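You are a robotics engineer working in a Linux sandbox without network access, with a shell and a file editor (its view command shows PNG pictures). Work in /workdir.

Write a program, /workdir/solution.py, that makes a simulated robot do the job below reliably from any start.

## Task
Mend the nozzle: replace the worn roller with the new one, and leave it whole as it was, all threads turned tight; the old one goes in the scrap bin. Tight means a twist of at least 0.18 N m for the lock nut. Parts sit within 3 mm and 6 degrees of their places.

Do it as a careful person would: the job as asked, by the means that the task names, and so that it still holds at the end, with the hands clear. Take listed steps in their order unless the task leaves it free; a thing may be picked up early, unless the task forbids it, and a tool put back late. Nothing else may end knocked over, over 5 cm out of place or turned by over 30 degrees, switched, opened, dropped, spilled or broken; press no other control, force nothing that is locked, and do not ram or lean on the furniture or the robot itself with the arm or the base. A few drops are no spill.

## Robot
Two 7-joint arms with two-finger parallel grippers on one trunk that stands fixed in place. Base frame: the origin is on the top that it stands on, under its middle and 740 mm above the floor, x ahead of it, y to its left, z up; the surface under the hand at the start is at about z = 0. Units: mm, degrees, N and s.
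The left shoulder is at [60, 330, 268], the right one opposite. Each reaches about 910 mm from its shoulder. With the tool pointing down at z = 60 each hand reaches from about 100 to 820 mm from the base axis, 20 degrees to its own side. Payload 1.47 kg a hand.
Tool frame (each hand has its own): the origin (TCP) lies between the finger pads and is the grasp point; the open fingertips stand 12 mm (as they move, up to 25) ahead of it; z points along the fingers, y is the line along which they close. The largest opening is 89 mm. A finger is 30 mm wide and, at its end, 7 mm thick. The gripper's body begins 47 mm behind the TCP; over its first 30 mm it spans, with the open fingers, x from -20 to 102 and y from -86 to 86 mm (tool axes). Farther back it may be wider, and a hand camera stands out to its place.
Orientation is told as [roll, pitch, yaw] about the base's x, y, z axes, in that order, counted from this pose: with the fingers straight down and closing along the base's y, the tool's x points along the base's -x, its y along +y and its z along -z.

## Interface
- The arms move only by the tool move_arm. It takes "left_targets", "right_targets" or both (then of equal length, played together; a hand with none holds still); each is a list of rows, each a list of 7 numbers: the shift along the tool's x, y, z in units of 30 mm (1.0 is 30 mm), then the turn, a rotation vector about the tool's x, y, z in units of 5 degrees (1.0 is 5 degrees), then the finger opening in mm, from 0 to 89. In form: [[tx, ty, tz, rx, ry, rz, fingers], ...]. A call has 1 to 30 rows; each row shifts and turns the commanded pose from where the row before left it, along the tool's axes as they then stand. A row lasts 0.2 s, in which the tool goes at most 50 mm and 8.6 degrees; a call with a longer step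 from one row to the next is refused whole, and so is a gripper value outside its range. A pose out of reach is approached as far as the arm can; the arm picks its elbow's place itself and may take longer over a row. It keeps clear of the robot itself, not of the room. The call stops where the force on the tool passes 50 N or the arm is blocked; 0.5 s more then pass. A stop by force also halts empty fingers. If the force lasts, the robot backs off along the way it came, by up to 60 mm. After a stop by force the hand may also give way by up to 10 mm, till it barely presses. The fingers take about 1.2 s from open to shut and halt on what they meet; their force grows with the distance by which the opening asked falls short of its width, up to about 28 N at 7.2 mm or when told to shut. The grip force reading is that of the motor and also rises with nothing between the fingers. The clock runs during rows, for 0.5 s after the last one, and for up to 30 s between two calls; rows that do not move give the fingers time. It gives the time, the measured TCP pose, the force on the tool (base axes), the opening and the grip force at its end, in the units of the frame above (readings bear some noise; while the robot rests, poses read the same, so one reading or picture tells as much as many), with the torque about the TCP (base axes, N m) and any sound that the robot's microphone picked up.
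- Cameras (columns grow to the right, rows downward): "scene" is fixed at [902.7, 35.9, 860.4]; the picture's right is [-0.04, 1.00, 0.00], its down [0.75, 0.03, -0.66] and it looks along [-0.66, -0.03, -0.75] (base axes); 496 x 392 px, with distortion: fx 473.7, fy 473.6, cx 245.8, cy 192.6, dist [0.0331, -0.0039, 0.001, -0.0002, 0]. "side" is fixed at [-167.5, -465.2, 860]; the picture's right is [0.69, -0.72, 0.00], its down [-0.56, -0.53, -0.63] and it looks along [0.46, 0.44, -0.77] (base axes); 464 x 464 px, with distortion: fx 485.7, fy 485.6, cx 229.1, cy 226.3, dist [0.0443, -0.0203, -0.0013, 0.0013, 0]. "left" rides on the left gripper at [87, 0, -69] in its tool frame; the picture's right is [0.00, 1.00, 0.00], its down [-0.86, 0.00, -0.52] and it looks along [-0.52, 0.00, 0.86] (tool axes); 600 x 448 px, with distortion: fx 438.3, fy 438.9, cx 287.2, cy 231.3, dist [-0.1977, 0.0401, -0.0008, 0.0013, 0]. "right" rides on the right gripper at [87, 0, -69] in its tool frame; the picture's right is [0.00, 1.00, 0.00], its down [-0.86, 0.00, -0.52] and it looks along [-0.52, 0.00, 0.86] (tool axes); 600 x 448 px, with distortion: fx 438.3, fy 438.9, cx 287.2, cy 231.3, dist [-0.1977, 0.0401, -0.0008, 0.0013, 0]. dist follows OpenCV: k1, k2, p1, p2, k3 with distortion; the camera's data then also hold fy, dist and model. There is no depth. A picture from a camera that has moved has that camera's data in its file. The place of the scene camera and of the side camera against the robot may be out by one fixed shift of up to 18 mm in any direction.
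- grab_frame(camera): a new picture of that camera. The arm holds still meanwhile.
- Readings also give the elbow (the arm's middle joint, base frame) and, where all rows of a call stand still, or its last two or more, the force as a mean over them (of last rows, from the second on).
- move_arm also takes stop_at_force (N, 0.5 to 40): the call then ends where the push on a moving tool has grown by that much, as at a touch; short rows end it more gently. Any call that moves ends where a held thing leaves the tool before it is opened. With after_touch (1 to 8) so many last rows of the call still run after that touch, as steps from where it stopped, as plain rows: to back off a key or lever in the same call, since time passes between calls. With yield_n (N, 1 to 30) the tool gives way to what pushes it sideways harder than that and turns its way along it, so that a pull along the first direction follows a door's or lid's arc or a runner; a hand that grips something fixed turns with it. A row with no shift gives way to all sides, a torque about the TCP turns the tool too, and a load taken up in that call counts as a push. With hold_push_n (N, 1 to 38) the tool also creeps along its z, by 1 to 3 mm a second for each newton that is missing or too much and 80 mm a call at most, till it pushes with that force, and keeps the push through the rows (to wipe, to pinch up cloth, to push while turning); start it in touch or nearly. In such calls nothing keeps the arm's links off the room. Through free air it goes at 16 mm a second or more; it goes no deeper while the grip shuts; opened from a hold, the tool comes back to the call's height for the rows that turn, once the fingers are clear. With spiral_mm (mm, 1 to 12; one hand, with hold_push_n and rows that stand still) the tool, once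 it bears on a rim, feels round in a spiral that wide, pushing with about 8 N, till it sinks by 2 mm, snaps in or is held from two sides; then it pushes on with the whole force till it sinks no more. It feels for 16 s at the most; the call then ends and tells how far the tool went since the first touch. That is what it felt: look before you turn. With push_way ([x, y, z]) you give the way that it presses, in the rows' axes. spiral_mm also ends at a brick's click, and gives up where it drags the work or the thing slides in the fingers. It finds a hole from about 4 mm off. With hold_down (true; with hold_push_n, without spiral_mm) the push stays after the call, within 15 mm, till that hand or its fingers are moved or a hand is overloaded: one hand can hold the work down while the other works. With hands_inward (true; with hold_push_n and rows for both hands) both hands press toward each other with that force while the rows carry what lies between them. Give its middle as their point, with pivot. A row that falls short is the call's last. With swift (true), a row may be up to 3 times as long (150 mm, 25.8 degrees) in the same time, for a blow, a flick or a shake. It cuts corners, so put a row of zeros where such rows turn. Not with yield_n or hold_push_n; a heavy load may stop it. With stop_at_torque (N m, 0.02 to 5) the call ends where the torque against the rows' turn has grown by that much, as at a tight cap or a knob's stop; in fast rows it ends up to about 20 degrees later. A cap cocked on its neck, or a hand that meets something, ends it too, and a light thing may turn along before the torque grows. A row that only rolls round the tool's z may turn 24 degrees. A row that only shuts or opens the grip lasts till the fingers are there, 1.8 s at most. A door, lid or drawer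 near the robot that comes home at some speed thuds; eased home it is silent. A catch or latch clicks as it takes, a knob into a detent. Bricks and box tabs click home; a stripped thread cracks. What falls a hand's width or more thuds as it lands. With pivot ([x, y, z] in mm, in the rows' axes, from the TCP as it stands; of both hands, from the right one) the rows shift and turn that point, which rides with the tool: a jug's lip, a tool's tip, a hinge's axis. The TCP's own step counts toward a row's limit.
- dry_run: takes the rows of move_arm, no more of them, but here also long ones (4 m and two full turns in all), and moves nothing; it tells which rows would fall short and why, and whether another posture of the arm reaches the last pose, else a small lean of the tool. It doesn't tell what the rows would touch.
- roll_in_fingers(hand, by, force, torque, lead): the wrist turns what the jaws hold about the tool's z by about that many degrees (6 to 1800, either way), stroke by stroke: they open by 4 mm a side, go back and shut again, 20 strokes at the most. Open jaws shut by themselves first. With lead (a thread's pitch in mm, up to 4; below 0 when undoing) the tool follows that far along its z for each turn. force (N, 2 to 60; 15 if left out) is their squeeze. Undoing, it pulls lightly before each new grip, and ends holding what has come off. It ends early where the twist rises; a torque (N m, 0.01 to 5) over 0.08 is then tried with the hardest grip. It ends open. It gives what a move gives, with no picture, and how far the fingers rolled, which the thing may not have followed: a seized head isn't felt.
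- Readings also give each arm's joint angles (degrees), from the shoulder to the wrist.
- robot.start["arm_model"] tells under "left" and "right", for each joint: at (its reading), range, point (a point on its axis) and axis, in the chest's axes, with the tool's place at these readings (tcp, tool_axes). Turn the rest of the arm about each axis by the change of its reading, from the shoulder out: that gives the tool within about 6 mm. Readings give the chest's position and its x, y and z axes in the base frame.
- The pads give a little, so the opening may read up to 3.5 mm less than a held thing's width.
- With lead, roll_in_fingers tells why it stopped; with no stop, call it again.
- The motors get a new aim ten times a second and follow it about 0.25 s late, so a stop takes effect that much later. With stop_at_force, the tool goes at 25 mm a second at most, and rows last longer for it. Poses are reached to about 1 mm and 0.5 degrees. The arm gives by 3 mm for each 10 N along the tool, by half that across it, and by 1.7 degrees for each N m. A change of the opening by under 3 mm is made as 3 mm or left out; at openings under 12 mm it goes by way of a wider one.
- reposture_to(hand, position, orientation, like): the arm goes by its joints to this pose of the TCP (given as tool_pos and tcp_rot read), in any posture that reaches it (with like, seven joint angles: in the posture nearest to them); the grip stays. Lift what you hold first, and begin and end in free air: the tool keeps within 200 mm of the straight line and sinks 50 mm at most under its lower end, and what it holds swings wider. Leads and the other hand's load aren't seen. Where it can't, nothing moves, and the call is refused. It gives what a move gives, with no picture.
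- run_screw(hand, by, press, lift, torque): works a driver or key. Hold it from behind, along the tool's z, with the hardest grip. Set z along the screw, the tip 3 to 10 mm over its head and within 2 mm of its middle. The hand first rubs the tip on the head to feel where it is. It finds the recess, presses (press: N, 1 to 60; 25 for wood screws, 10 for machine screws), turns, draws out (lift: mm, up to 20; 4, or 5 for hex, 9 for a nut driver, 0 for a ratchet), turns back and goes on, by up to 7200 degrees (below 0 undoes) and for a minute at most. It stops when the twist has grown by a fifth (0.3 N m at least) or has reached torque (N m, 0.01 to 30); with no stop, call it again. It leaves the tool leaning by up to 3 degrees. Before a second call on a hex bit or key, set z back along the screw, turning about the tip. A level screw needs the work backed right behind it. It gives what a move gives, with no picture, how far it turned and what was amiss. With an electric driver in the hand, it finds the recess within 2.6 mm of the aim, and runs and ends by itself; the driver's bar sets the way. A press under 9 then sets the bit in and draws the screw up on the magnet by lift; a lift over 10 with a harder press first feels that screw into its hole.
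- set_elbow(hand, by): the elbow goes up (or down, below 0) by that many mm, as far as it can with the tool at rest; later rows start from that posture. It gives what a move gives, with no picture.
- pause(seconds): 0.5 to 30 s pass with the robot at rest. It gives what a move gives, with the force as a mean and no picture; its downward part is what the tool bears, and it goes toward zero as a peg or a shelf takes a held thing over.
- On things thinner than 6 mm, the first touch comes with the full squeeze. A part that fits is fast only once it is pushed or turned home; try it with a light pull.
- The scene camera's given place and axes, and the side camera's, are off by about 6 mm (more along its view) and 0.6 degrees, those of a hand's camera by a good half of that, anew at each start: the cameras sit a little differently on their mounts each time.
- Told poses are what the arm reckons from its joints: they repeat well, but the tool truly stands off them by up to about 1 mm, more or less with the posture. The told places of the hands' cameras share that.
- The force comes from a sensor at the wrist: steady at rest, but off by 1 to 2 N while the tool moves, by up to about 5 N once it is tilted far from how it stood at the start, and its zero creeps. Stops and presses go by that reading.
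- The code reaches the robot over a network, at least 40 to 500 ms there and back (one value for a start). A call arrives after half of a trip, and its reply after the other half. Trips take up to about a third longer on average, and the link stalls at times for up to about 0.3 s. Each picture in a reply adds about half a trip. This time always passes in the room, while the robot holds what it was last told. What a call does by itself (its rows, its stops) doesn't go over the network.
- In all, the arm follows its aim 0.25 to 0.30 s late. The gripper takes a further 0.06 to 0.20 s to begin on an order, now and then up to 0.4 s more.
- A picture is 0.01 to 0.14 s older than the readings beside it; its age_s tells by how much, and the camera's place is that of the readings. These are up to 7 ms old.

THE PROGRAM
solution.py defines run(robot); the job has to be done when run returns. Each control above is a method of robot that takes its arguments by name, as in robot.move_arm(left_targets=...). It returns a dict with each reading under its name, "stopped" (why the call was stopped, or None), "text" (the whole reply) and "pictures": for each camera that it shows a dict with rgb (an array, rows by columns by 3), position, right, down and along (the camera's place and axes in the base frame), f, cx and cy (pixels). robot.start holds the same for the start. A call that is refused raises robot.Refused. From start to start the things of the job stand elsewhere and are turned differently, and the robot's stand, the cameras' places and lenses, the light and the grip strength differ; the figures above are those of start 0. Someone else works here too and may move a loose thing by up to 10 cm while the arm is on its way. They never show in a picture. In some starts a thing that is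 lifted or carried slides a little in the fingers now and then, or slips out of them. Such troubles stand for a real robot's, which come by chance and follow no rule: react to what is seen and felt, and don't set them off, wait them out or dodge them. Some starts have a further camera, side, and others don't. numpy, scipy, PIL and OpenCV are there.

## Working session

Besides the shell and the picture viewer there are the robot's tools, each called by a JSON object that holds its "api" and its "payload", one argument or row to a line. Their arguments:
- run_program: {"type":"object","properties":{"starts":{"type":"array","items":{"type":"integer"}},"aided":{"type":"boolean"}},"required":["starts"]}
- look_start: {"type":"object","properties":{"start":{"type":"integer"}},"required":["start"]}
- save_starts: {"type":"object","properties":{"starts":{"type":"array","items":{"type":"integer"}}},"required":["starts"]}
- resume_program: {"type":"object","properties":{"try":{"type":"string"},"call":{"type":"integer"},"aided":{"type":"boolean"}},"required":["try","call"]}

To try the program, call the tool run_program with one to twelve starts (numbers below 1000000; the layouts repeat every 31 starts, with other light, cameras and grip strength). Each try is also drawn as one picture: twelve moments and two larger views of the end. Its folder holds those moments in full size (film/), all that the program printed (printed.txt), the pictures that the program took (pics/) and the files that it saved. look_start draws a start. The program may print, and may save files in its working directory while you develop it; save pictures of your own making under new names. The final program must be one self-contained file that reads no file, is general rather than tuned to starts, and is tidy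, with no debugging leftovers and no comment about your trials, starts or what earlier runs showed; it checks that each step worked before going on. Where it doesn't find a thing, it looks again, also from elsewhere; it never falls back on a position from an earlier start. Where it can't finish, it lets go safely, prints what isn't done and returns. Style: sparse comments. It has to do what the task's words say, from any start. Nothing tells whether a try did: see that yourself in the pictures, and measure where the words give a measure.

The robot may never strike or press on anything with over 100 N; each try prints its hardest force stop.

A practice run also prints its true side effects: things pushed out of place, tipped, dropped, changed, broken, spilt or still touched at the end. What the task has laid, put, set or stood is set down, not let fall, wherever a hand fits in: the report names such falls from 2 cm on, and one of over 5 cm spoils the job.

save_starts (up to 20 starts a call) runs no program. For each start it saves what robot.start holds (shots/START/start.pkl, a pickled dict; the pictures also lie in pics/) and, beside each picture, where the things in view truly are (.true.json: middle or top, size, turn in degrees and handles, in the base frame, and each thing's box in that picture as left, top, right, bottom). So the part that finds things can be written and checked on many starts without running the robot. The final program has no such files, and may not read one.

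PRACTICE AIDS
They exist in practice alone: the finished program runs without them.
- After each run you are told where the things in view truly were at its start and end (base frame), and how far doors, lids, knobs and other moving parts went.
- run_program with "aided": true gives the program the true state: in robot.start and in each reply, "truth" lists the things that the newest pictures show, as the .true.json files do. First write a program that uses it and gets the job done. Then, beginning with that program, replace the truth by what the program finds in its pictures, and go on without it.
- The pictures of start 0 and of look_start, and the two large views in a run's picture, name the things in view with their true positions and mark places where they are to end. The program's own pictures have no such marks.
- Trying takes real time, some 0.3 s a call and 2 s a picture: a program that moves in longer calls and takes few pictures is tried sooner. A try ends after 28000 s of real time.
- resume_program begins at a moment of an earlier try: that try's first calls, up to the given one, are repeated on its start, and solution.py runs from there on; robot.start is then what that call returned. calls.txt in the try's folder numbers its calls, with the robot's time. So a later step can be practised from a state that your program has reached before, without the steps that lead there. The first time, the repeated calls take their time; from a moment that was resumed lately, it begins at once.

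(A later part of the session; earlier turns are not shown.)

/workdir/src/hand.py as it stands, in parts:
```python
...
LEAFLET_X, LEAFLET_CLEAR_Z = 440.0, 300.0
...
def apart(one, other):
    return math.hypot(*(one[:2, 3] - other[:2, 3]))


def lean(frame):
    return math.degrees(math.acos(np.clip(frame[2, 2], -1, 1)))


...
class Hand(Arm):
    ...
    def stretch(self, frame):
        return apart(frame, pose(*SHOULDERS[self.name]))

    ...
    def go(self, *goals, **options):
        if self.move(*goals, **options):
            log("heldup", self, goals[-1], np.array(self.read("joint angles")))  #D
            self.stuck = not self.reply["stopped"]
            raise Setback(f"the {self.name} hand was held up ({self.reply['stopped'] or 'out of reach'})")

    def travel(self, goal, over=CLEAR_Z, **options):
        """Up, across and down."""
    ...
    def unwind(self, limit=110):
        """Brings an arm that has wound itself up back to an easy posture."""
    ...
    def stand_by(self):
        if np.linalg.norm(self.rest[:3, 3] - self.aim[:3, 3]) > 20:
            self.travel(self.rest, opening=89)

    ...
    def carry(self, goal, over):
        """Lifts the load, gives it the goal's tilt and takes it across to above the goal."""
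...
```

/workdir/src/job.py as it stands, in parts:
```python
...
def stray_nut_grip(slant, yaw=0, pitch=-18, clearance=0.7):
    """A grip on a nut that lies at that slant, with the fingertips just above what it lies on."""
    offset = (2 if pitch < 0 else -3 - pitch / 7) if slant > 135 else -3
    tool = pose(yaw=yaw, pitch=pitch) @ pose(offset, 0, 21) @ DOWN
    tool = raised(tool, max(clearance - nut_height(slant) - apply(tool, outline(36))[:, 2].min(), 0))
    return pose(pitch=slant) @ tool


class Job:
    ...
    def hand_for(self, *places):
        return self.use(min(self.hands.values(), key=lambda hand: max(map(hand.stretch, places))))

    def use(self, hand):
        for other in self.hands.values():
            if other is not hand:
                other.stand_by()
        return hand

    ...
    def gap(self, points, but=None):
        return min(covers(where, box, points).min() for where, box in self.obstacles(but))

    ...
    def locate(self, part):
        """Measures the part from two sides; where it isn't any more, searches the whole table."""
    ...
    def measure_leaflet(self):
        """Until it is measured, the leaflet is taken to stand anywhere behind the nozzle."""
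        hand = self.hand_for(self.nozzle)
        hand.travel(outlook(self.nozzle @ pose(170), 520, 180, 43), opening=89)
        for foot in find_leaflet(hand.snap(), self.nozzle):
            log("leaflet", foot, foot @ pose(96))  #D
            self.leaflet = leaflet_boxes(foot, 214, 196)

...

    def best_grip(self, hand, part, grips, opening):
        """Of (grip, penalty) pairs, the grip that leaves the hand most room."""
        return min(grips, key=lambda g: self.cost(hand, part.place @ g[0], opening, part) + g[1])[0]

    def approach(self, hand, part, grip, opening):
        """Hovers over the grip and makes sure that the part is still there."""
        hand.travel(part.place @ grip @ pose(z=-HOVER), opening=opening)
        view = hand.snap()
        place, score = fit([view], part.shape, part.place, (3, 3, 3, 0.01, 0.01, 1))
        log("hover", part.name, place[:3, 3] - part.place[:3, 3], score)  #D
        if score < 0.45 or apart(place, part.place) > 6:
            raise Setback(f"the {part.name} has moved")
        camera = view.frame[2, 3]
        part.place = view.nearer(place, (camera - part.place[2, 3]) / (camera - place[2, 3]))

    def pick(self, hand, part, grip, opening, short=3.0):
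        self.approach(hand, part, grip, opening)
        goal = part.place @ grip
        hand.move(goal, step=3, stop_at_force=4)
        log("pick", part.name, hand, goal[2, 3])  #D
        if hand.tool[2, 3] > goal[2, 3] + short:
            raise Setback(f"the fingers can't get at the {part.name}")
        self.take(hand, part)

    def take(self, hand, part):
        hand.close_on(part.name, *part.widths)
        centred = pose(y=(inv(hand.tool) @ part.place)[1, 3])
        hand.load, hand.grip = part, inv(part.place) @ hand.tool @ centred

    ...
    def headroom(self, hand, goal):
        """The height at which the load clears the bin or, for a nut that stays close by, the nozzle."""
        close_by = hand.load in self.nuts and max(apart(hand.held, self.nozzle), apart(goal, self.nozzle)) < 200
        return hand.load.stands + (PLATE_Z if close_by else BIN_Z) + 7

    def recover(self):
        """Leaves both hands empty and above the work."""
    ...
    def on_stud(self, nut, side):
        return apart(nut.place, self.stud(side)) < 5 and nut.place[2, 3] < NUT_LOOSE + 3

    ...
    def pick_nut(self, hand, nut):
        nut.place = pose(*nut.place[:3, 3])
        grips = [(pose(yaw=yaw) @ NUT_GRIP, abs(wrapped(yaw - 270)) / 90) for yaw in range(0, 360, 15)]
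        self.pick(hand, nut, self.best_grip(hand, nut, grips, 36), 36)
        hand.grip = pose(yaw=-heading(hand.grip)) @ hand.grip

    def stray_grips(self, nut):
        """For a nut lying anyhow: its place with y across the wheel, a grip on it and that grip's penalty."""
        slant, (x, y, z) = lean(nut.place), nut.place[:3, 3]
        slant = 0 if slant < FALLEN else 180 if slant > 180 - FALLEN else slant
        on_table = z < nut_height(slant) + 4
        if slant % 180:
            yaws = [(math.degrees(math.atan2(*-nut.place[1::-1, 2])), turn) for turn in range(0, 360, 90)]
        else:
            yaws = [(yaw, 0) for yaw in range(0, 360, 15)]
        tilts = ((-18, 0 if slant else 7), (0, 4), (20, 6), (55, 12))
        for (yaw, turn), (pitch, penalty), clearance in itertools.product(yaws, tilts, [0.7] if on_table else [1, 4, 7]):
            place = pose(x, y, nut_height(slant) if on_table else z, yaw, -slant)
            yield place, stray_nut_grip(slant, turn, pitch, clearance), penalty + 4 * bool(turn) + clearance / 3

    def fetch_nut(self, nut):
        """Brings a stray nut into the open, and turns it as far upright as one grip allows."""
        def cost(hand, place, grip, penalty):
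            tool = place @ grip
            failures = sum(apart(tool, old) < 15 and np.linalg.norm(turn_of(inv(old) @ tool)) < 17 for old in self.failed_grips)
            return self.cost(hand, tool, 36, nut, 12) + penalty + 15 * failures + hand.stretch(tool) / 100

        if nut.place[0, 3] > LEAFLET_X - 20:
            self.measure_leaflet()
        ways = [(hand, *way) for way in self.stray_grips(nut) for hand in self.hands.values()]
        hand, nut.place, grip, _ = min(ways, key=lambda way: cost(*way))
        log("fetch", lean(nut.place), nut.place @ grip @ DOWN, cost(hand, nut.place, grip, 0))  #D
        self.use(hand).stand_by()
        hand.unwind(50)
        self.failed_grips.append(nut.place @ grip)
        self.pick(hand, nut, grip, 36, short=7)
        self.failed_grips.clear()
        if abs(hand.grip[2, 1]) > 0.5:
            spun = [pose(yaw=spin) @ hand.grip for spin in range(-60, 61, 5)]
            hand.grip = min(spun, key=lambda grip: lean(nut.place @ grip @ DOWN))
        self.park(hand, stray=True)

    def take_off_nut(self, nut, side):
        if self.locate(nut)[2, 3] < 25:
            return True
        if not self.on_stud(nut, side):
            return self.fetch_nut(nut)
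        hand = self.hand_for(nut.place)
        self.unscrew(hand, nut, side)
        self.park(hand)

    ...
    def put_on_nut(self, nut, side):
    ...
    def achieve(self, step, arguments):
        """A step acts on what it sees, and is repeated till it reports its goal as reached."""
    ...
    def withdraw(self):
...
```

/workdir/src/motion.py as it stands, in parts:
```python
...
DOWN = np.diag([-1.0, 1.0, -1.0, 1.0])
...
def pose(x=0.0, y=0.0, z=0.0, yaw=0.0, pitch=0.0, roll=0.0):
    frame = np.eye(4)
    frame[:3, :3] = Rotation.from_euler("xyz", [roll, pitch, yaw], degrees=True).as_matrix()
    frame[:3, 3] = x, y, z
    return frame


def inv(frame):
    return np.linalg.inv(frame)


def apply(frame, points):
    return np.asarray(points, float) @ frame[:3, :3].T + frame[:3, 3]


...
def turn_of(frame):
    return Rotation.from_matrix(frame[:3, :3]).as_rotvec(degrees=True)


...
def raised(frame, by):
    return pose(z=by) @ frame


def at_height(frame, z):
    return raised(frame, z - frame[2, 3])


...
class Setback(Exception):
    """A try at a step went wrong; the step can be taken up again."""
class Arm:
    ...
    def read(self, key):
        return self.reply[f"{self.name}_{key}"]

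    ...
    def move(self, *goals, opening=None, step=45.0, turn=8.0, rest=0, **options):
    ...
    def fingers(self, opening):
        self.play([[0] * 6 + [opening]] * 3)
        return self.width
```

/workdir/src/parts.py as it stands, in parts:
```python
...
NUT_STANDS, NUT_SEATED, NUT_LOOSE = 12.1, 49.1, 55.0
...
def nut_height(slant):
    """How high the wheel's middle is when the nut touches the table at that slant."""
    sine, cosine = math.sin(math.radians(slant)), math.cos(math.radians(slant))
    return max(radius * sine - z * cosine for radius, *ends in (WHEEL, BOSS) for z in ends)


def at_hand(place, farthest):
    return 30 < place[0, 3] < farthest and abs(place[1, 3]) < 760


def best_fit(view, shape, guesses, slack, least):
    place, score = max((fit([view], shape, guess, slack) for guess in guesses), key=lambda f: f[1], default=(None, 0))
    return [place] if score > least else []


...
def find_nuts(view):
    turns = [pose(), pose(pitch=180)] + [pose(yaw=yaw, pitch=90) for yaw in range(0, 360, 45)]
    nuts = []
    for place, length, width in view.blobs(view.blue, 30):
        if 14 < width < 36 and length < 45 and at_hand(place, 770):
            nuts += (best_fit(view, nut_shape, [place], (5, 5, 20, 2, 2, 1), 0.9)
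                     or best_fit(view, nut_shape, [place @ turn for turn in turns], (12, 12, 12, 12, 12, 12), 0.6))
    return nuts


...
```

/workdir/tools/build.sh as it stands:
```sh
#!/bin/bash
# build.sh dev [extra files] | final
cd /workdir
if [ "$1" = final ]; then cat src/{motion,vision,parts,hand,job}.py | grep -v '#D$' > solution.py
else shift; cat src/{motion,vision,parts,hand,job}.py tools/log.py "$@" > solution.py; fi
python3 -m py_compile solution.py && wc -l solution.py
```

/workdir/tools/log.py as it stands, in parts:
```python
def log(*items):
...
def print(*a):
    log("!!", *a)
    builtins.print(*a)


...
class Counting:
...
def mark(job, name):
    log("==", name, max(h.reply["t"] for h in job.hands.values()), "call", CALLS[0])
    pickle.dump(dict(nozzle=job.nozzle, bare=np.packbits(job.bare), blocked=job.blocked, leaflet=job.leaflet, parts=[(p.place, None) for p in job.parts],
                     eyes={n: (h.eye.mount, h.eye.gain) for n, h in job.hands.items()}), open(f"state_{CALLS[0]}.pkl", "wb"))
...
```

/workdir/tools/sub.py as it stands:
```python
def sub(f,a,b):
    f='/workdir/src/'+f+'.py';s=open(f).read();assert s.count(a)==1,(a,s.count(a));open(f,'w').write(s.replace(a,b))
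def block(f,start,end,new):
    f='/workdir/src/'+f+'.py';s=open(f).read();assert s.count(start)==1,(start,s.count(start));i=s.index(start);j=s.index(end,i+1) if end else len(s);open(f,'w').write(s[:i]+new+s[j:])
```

```bash
cd /workdir; cat tools/mont.py; ls runs/028_start5 runs/028_start5/pics | head -30; ls runs/028_start5/pics | wc -l;  ls runs/028_start5/pics | tail -12; ls runs/028_start27/pics | tail -50; ls runs/028_start19/pics | tail -70; cat tools/lib.py
```

```text
import sys,cv2,numpy as np
def mont(files,out,cols=4,w=496,h=392,labels=None):
    ims=[]
    for i,f in enumerate(files):
        im=cv2.imread(f) if isinstance(f,str) else f
        s=min(w/im.shape[1],h/im.shape[0])
        im=cv2.resize(im,None,fx=s,fy=s,interpolation=cv2.INTER_AREA if s<1 else cv2.INTER_CUBIC)
        c=np.zeros((h,w,3),np.uint8); c[:im.shape[0],:im.shape[1]]=im[:h,:w]
        lab=labels[i] if labels else (f[-32:] if isinstance(f,str) else str(i))
        cv2.putText(c,str(lab),(4,14),0,0.45,(0,255,255),1)
        ims.append(c)
    while len(ims)%cols: ims.append(np.zeros((h,w,3),np.uint8))
    cv2.imwrite(out,np.vstack([np.hstack(ims[i:i+cols]) for i in range(0,len(ims),cols)]))
if __name__=='__main__':
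    mont(sys.argv[5:],sys.argv[1],int(sys.argv[2]),int(sys.argv[3]),int(sys.argv[4]))
runs/028_start5:
calls.txt
film
film.png
log.txt
pics
printed.txt
solution.py
state_108.pkl
state_125.pkl
state_206.pkl
state_222.pkl
state_286.pkl
state_355.pkl

runs/028_start5/pics:
000_left.json
000_left.png
000_right.json
000_right.png
000_scene.json
000_scene.png
000_side.json
000_side.png
007_right.json
007_right.png
012_left.json
012_left.png
014_left.json
014_left.png
280
486_side.json
486_side.png
488_left.json
488_left.png
490_left.json
490_left.png
493_left.json
493_left.png
494_scene.json
494_scene.png
495_side.json
495_side.png
490_left.json
490_left.png
492_left.json
492_left.png
555_left.json
555_left.png
557_left.json
557_left.png
559_left.json
559_left.png
561_left.json
561_left.png
564_left.json
564_left.png
573_scene.json
573_scene.png
574_side.json
574_side.png
576_left.json
576_left.png
578_left.json
578_left.png
580_left.json
580_left.png
585_left.json
585_left.png
599_scene.json
599_scene.png
600_side.json
600_side.png
603_left.json
603_left.png
605_left.json
605_left.png
609_left.json
609_left.png
620_scene.json
620_scene.png
621_side.json
621_side.png
624_left.json
624_left.png
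626_left.json
626_left.png
629_left.json
629_left.png
637_scene.json
637_scene.png
638_side.json
638_side.png
841_right.json
841_right.png
843_right.json
843_right.png
845_right.json
845_right.png
847_right.json
847_right.png
849_right.json
849_right.png
851_right.json
851_right.png
853_right.json
853_right.png
855_right.json
855_right.png
857_right.json
857_right.png
862_left.json
862_left.png
864_left.json
864_left.png
866_left.json
866_left.png
871_right.json
871_right.png
873_right.json
873_right.png
875_right.json
875_right.png
880_left.json
880_left.png
882_left.json
882_left.png
884_left.json
884_left.png
887_left.json
887_left.png
890_left.json
890_left.png
892_left.json
892_left.png
894_left.json
894_left.png
896_left.json
896_left.png
899_left.json
899_left.png
902_left.json
902_left.png
904_left.json
904_left.png
906_left.json
906_left.png
908_left.json
908_left.png
910_left.json
910_left.png
912_left.json
912_left.png
914_left.json
914_left.png
917_left.json
917_left.png
920_left.json
920_left.png
921_scene.json
921_scene.png
922_side.json
922_side.png
import pickle,sys,os,glob,json
for f in ['motion','vision','parts','hand','job']: exec(open('/workdir/src/%s.py'%f).read())
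np.set_printoptions(precision=2,suppress=True,linewidth=160)
def loadp(f):
    if f.endswith('.pkl'): return pickle.load(open(f,'rb'))
    p=json.load(open(f[:-4]+'.json'));p['rgb']=cv2.imread(f)[...,::-1].copy();return p
def V(f,eye): 
    p=loadp(f);v=View(p,eye);v.pic=p;return v
def six(T): return np.r_[T[:3,3],Rotation.from_matrix(T[:3,:3]).as_euler('xyz',degrees=True)]
def tr(v,name): return [t for t in v.pic['truth'] if t['name']==name and 'centre' in t]
def draw(v,items,s=1.5,gam=1):
    im=cv2.resize(np.clip(v.rgb[...,::-1],0,255).astype(np.uint8),None,fx=s,fy=s,interpolation=cv2.INTER_CUBIC)
    for place,shape in items:
        e=shape(apply(inv(place),v.frame[:3,3]))
        for u in v.project(apply(place,e[:,:3])):
            cv2.circle(im,tuple(np.round(((u+.5)*s-.5)*16).astype(int).tolist()),16,(0,255,0),-1,cv2.LINE_AA,4)
    return im
sys.path.insert(0,'/workdir/tools')
from mont import mont
STARTS=[1,3,8,9,13,17,26,28,2,5,23,7]
import re
def eyes_of(run):
    """Eyes with the last logged calibration of a run."""
    eyes={'left':Eye(),'right':Eye()}
    for h in eyes:
        V(sorted(f for f in glob.glob(f'{run}/pics/*_{h}.png') if not f.split('/')[-1].startswith('000'))[0],eyes[h])
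        l=[l for l in open(run+'/log.txt') if l.startswith('cal '+h)][-1]
        n=[float(x) for x in re.findall(r'-?[\d.]+',l.split('<')[-1])]
        eyes[h].mount=pose(*n[:3],n[5],n[4],n[3])
    return eyes
def views_of(run):
    eyes=eyes_of(run);out=[]
    for f in sorted(glob.glob(f'{run}/pics/*.png'),key=lambda f:int(f.split('/')[-1].split('_')[0])):
        h=f.split('_')[-1][:-4]
        if h in eyes and not f.split('/')[-1].startswith('000'): out.append((f,eyes[h]))
    return out
```

```bash
cd /workdir; ls runs/028_start27/pics/*left.png | tail -22 | head -8; python3 tools/mont.py view/a.png 3 600 448 runs/028_start5/pics/488_left.png runs/028_start5/pics/490_left.png runs/028_start5/pics/493_left.png $(ls runs/028_start27/pics/*left.png | tail -20 | head -3) runs/028_start19/pics/851_right.png runs/028_start19/pics/853_right.png runs/028_start19/pics/855_right.png
```

```text
runs/028_start27/pics/470_left.png
runs/028_start27/pics/476_left.png
runs/028_start27/pics/478_left.png
runs/028_start27/pics/482_left.png
runs/028_start27/pics/488_left.png
runs/028_start27/pics/490_left.png
runs/028_start27/pics/492_left.png
runs/028_start27/pics/555_left.png
```

View /workdir/view/a.png

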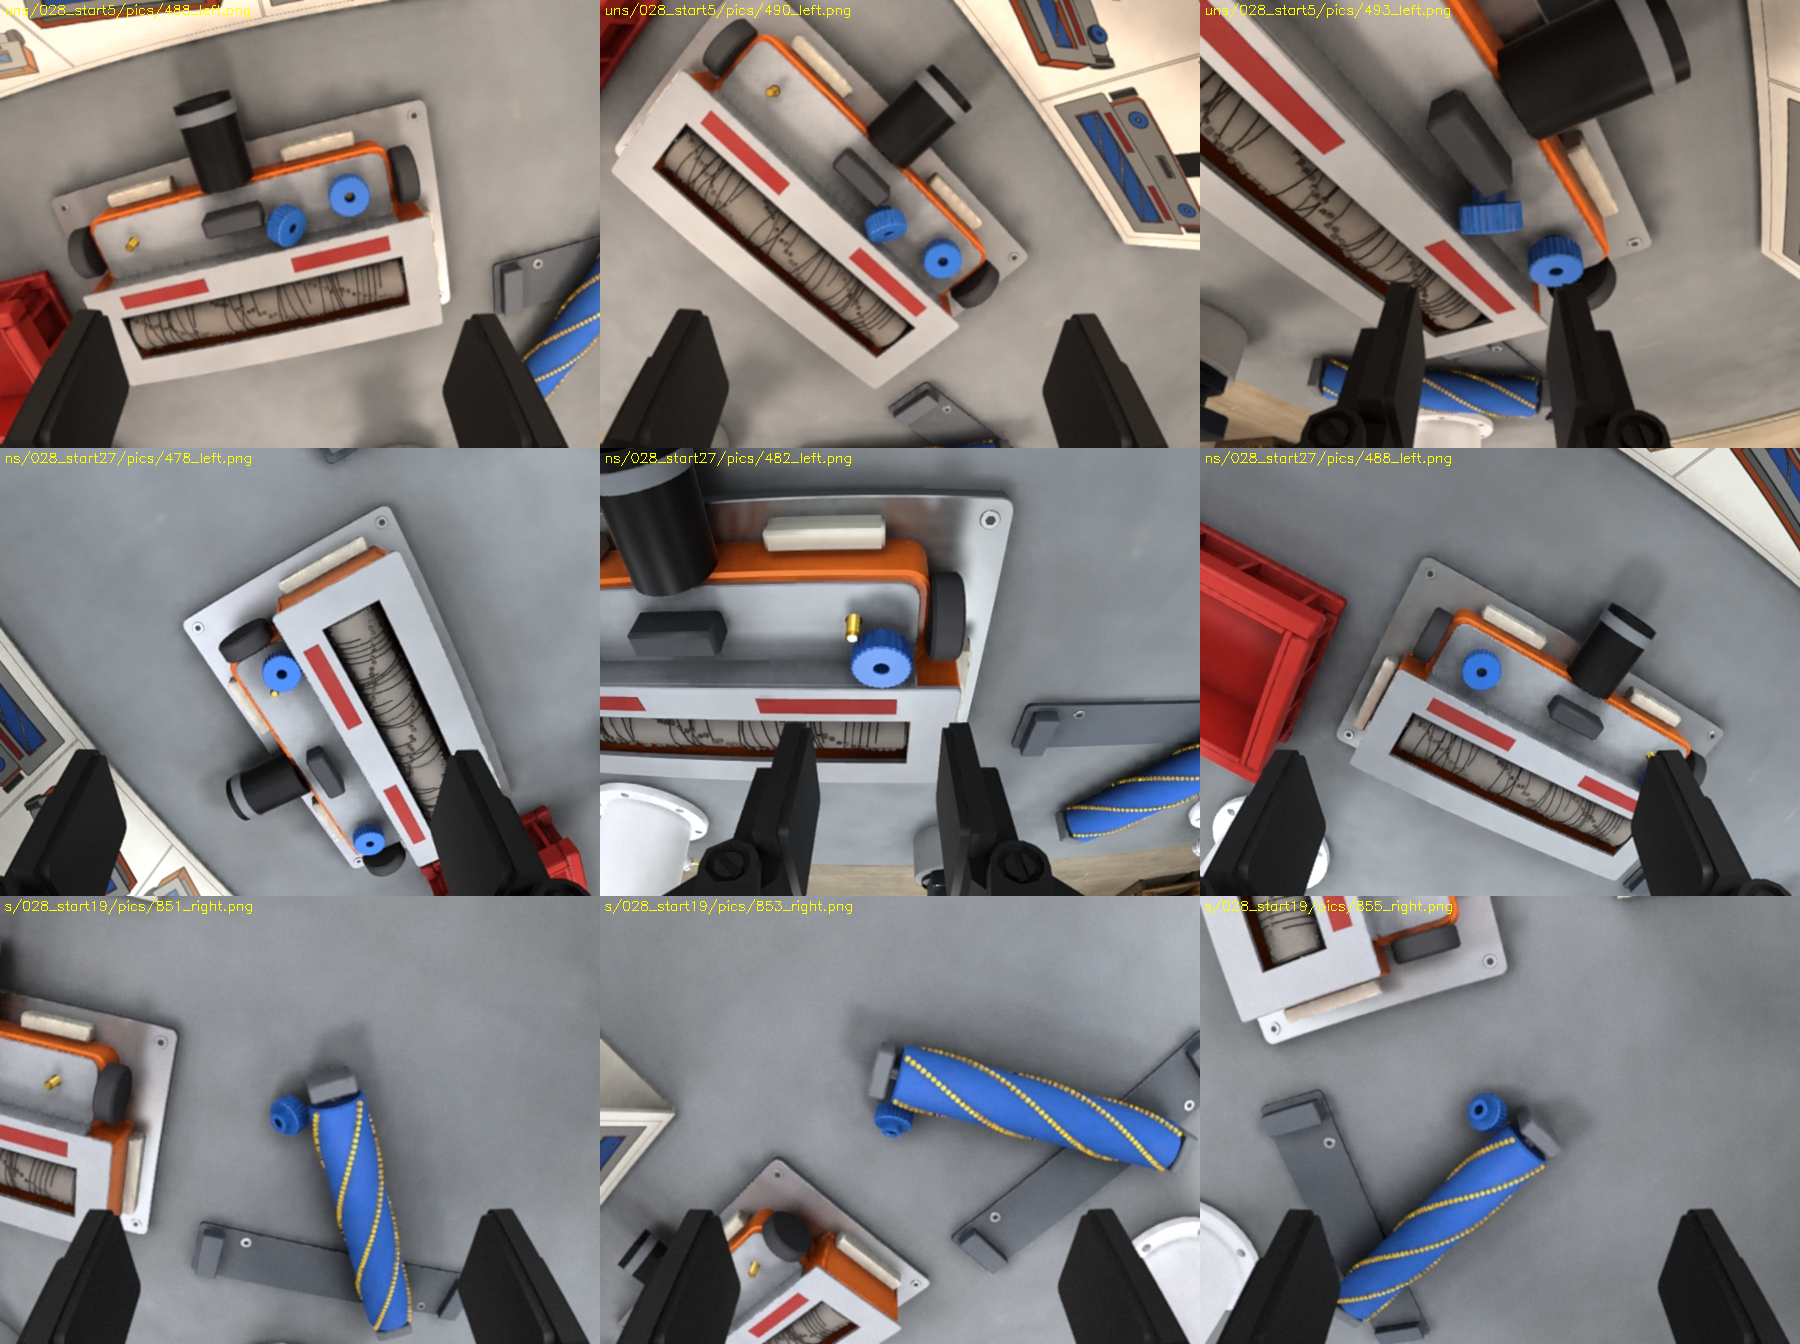

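```bash
cd /workdir; cat tools/log.py; cat tools/sub.py; ls runs/028_start27/*.pkl runs/028_start19/*.pkl; grep "^==" runs/028_start{5,27,19}/log.txt; grep -n "TRUE drop" runs/028_start{27,19}/log.txt
```

```text
def log(*items):
    out = []
    j = lambda v, n=1: " ".join("%g" % round(float(x), n) for x in np.ravel(v))
    for item in items:
        if isinstance(item, Hand):
            out.append(f"[{item.name[0]} t{item.reply['t']:.0f} p {j(item.read('tool_pos'))} F {j(item.force, 0)} T {j(item.read('torque'), 2)} w{item.width}{' STOP' if item.reply['stopped'] else ''}]")
        elif isinstance(item, View):
            continue
        elif isinstance(item, np.ndarray) and item.shape == (4, 4):
            out.append(f"<{j(item[:3, 3])} / {j(Rotation.from_matrix(item[:3, :3]).as_euler('xyz', degrees=True))}>")
        elif isinstance(item, np.ndarray):
            out.append(f"({j(item)})")
        elif isinstance(item, (float, np.floating)):
            out.append("%g" % round(item, 2))
        else:
            out.append(str(item))
    with open("log.txt", "a") as f:
        f.write(" ".join(out) + "\n")


import builtins, warnings
warnings.simplefilter("ignore")
def print(*a):
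    log("!!", *a)
    builtins.print(*a)


import pickle
CALLS = [0]
class Counting:
    def __init__(self, robot): self._r = robot
    def __getattr__(self, k):
        v = getattr(self._r, k)
        if k in ("start", "Refused") or not callable(v): return v
        def f(*a, **kw):
            CALLS[0] += 1
            return v(*a, **kw)
        return f
def mark(job, name):
    log("==", name, max(h.reply["t"] for h in job.hands.values()), "call", CALLS[0])
    pickle.dump(dict(nozzle=job.nozzle, bare=np.packbits(job.bare), blocked=job.blocked, leaflet=job.leaflet, parts=[(p.place, None) for p in job.parts],
                     eyes={n: (h.eye.mount, h.eye.gain) for n, h in job.hands.items()}), open(f"state_{CALLS[0]}.pkl", "wb"))
def restore(robot, data):
    s = pickle.loads(data); job = Job(robot)
    job.nozzle, job.bare, job.blocked = s["nozzle"], np.unpackbits(s["bare"])[:len(CELLS)].astype(bool), s["blocked"]
    job.leaflet = s.get("leaflet") or leaflet_boxes(job.nozzle @ pose(115), 900, 500)
    for p, (a, b) in zip(job.parts, s["parts"]): p.place = a
    for n, h in job.hands.items(): h.eye.mount, h.eye.gain = s["eyes"][n]
    return job
_run = run
def run(robot):
    _run(Counting(robot))
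def sub(f,a,b):
    f='/workdir/src/'+f+'.py';s=open(f).read();assert s.count(a)==1,(a,s.count(a));open(f,'w').write(s.replace(a,b))
def block(f,start,end,new):
    f='/workdir/src/'+f+'.py';s=open(f).read();assert s.count(start)==1,(start,s.count(start));i=s.index(start);j=s.index(end,i+1) if end else len(s);open(f,'w').write(s[:i]+new+s[j:])
runs/028_start19/state_104.pkl
runs/028_start19/state_120.pkl
runs/028_start27/state_106.pkl
runs/028_start27/state_124.pkl
runs/028_start27/state_196.pkl
runs/028_start27/state_255.pkl
runs/028_start27/state_327.pkl
runs/028_start27/state_511.pkl
runs/028_start27/state_527.pkl
runs/028_start27/state_590.pkl
runs/028_start5/log.txt:== off 204.5 call 108
runs/028_start5/log.txt:== dropped 227.9 call 125
runs/028_start5/log.txt:== dropped 406 call 206
runs/028_start5/log.txt:== dropped 437.2 call 222
runs/028_start5/log.txt:== dropped 577 call 286
runs/028_start5/log.txt:== dropped 721.7 call 355
runs/028_start27/log.txt:== off 228.1 call 106
runs/028_start27/log.txt:== dropped 260.2 call 124
runs/028_start27/log.txt:== dropped 431 call 196
runs/028_start27/log.txt:== dropped 565.2 call 255
runs/028_start27/log.txt:== dropped 737.5 call 327
runs/028_start27/log.txt:== off 1147.6 call 511
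runs/028_start27/log.txt:== dropped 1174.2 call 527
runs/028_start27/log.txt:== dropped 1318.8 call 590
runs/028_start19/log.txt:== off 208.2 call 104
runs/028_start19/log.txt:== dropped 231.1 call 120
runs/028_start27/log.txt:16:TRUE drop 1 {(351.0, 245.0, 46.0): 0, (343.0, 71.0, 50.0): 90}
runs/028_start27/log.txt:41:TRUE drop 2 {(353.0, 245.0, 46.0): 0, (356.0, -47.0, 9.0): 180}
runs/028_start27/log.txt:59:TRUE drop 3 {(353.0, 245.0, 46.0): 0, (306.0, -9.0, 9.0): 180}
runs/028_start27/log.txt:81:TRUE drop 4 {(353.0, 245.0, 46.0): 0, (343.0, 81.0, 46.0): 0}
runs/028_start27/log.txt:152:TRUE drop 5 {(482.0, 282.0, 9.0): 180, (339.0, 81.0, 46.0): 0}
runs/028_start27/log.txt:171:TRUE drop 6 {(433.0, 346.0, 9.0): 180, (339.0, 81.0, 46.0): 0}
runs/028_start19/log.txt:15:TRUE drop 1 {(352.0, 45.0, 46.0): 0, (355.0, -258.0, 15.0): 136}
```

```bash
cd /workdir; cp -r src /tmp/src_028; cat > /tmp/e.py <<'EOF'
exec(open('tools/sub.py').read())
block('job','    def best_grip(self','    def approach(self','''    def grip_cost(self, hand, part, tool, opening, margin=8.0):
        """Grows with the lack of room, and with the failed tries that were like this one."""
        failures = sum(apart(tool, old) < 15 and np.linalg.norm(turn_of(inv(old) @ tool)) < 17 for old in self.failed_grips)
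        return self.cost(hand, tool, opening, part, margin) + 15 * failures

    def best_grip(self, hand, part, grips, opening):
        return min(grips, key=lambda g: self.grip_cost(hand, part, part.place @ g[0], opening) + g[1])[0]

''')
block('job','    def pick(self','    def take(self','''    def pick(self, hand, part, grip, opening, short=3.0):
        self.failed_grips.append(part.place @ grip)
        self.approach(hand, part, grip, opening)
        goal = part.place @ grip
        if hand.move(goal, step=3, stop_at_force=4):
            hand.move(raised(hand.aim, 0.7))
        log("pick", part.name, hand, goal[2, 3])  #D
        if hand.tool[2, 3] > goal[2, 3] + short:
            raise Setback(f"the fingers can't get at the {part.name}")
        self.take(hand, part)
        self.failed_grips.clear()

''')
block('job','        for (yaw, turn), (pitch, penalty), clearance in','        if abs(hand.grip[2, 1]) > 0.5:','''        heights = [(0.7, 0)] if on_table else [(1, 0), (5, 2), (9, 6), (12, 11), (14.5, 15)]
        for (yaw, turn), (pitch, tilted), (clearance, high) in itertools.product(yaws, tilts, heights):
            place = pose(x, y, nut_height(slant) if on_table else z, yaw, -slant)
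            yield place, stray_nut_grip(slant, turn, pitch, clearance), tilted + high + 4 * bool(turn)

    def nudge(self, nut):
        """Pushes a hemmed-in nut toward more room with the shut fingertips."""
        hand, ways = self.hand_for(nut.place), []
        rim = [(13 * math.cos(angle), 20 + 13 * math.sin(angle), 0) for angle in np.arange(0, 6.3, 0.5)]
        for yaw, flip, height in itertools.product(range(0, 360, 30), (0, 180), (-4, 0, 3, 6, 9)):
            way = pose(*nut.place[:3, 3], yaw)
            stroke = [way @ pose(0, y, 25 + height, flip) @ DOWN for y in (-27, -14, 0)]
            cost = max(self.grip_cost(hand, nut, tool, 0, 1) for tool in stroke)
            ways.append((cost + height / 2 - min(self.gap(apply(way, rim), nut), 10), stroke))
        start, _, end = min(ways, key=lambda way: way[0])[1]
        self.failed_grips.append(start)
        hand.travel(raised(start, 30), opening=0)
        hand.move(start, step=3, stop_at_force=3)
        hand.move(at_height(hand.aim, hand.tool[2, 3] + 0.7))
        hand.move(at_height(end, hand.aim[2, 3]), step=2, stop_at_force=5)
        log("nudge", start @ DOWN, end @ DOWN, hand)  #D
        hand.go(raised(hand.aim, 30), step=10)

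    def fetch_nut(self, nut):
        """Brings a stray nut into the open, and turns it as far upright as one grip allows."""
        def cost(hand, opening, place, grip, penalty):
            tool = place @ grip
            return self.grip_cost(hand, nut, tool, opening, 12) + penalty + hand.stretch(tool) / 100 - opening / 2

        if nut.place[0, 3] > LEAFLET_X - 20:
            self.measure_leaflet()
        if len(self.failed_grips) % 3 == 2:
            return self.nudge(nut)
        ways = [(hand, opening, *way) for way in self.stray_grips(nut) for hand in self.hands.values() for opening in (30, 36)]
        hand, opening, nut.place, grip, _ = min(ways, key=lambda way: cost(*way))
        log("fetch", lean(nut.place), nut.place @ grip @ DOWN, opening, cost(hand, opening, nut.place, grip, 0))  #D
        self.use(hand).stand_by()
        hand.unwind(50)
        self.pick(hand, nut, grip, opening, short=8)
''')
sub('job','''        if self.locate(nut)[2, 3] < 25:
            return True
''','''        came_off = not self.on_stud(nut, side)
        try:
            if self.locate(nut)[2, 3] < 25:
                return True
        except Setback:
            if came_off:  # it may lie behind a roller, and is sought again when it is needed
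                return True
            raise
''')
sub('parts','''        if 14 < width < 36 and length < 45 and at_hand(place, 770):
            nuts += (best_fit(view, nut_shape, [place], (5, 5, 20, 2, 2, 1), 0.9)
                     or best_fit(view, nut_shape, [place @ turn for turn in turns], (12, 12, 12, 12, 12, 12), 0.6))
''','''        if 14 < width < 38 and length < 62 and at_hand(place, 770):
            for guess in [place] if length < 40 else [place @ pose(y=end * (length - 27) / 2) for end in (-1, 1)]:
                nuts += (best_fit(view, nut_shape, [guess], (5, 5, 20, 2, 2, 1), 0.9)
                         or best_fit(view, nut_shape, [guess @ turn for turn in turns], (12, 12, 12, 12, 12, 12), 0.6))
''')
EOF
python3 /tmp/e.py
cat > tools/shelf.py <<'EOF'


class Dropped(Exception): pass
def true_nuts(robot, tag, job):
    out = {}
    for cam in ("scene",):
        T = robot.grab_frame(camera=cam)["truth"]
        for t in (T["things"] if isinstance(T, dict) else T):
            if t["name"] == "lock nut": out[tuple(np.round(apply(inv(job.nozzle), t["centre"])).tolist())] = t["tilt"]
    log("TRUE", tag, out)
def run(robot):
    robot = Counting(robot)
    job = Job(robot)
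    rng = np.random.default_rng(int(abs(robot.start["left_tool_pos"][0]) * 10) + 2)
    def set_on_stud(hand, nut, side):
        job.pick_nut(hand, nut)
        goal = job.nozzle @ pose(rng.uniform(-22, 8), side * rng.uniform(0, 105), NUT_LOOSE, yaw=270)
        hand.carry(goal, job.headroom(hand, goal))
        hand.fingers(34)
        raise Dropped
    job.set_on_stud = set_on_stud
    job.achieve(job.survey, ())
    order = list(zip(job.nuts, (-1, 1)))[::rng.choice([1, -1])]
    drops = 0
    for nut, side in order:
        if drops >= 5: break
        job.achieve(job.take_off_nut, (nut, side)); mark(job, "off")
        while drops < 6:
            try:
                for n in range(11):
                    try:
                        if job.put_on_nut(nut, side):
                            log("RETIGHTENED"); job.achieve(job.take_off_nut, (nut, side))
                    except job.troubles as trouble:
                        print(f"Setback: {trouble}."); job.recover()
                    true_nuts(robot, "after", job)
                    if max(h.reply["t"] for h in job.hands.values()) > 1500: return job.withdraw()
                print("LOST"); break
            except Dropped:
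                drops += 1
                job.recover(); robot.pause(seconds=4)
                true_nuts(robot, f"drop {drops}", job); mark(job, "dropped")
    job.withdraw()
EOF
tools/build.sh dev
```

```text
1491 solution.py
```

```bash
cd /workdir; ls runs | sed 's/.*start//' | sort -n | uniq -c | awk '{printf "%s:%s ",$2,$1}'; echo; ls runs | grep "^02[0-6]" | tr '\n' ' '; cat tools/summ.py
```

```text
0:20 1:5 2:3 3:4 4:2 5:4 6:1 7:2 8:5 9:4 10:2 13:4 17:4 19:1 21:2 23:2 26:2 27:2 28:2 
020_start0 021_start0 021_start1 022_start0 023_start1 023_start13 023_start17 023_start2 023_start23 023_start26 023_start28 023_start3 023_start5 023_start7 023_start8 023_start9 024_start17 025_start9 026_start1 026_start10 026_start13 026_start17 026_start2 026_start27 026_start3 026_start4 026_start5 026_start6 026_start8 026_start9 import json,pickle,numpy as np
for s in range(31):
    T={}
    for c in ['scene','side','left','right']:
        try: d=json.load(open(f'shots/{s}/pics/000_{c}.true.json'))
        except: continue
        for t in d['things']:
            if 'top' not in t: T[t['name']]=t
    st=pickle.load(open(f'shots/{s}/start.pkl','rb'))
    n=T['new roller']
    print(s,len(st['pictures']),'new',n['centre'],n['yaw'],n['tilt'],'noz',T['turbo nozzle']['centre'][:2],T['turbo nozzle']['yaw'],'bin',T['scrap bin']['centre'][:2],'leaf',T['leaflet']['centre'][:2],T['leaflet']['yaw'],set(T)-{'new roller','turbo nozzle','scrap bin','leaflet','lock nut','worn roller','sole plate'})
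```

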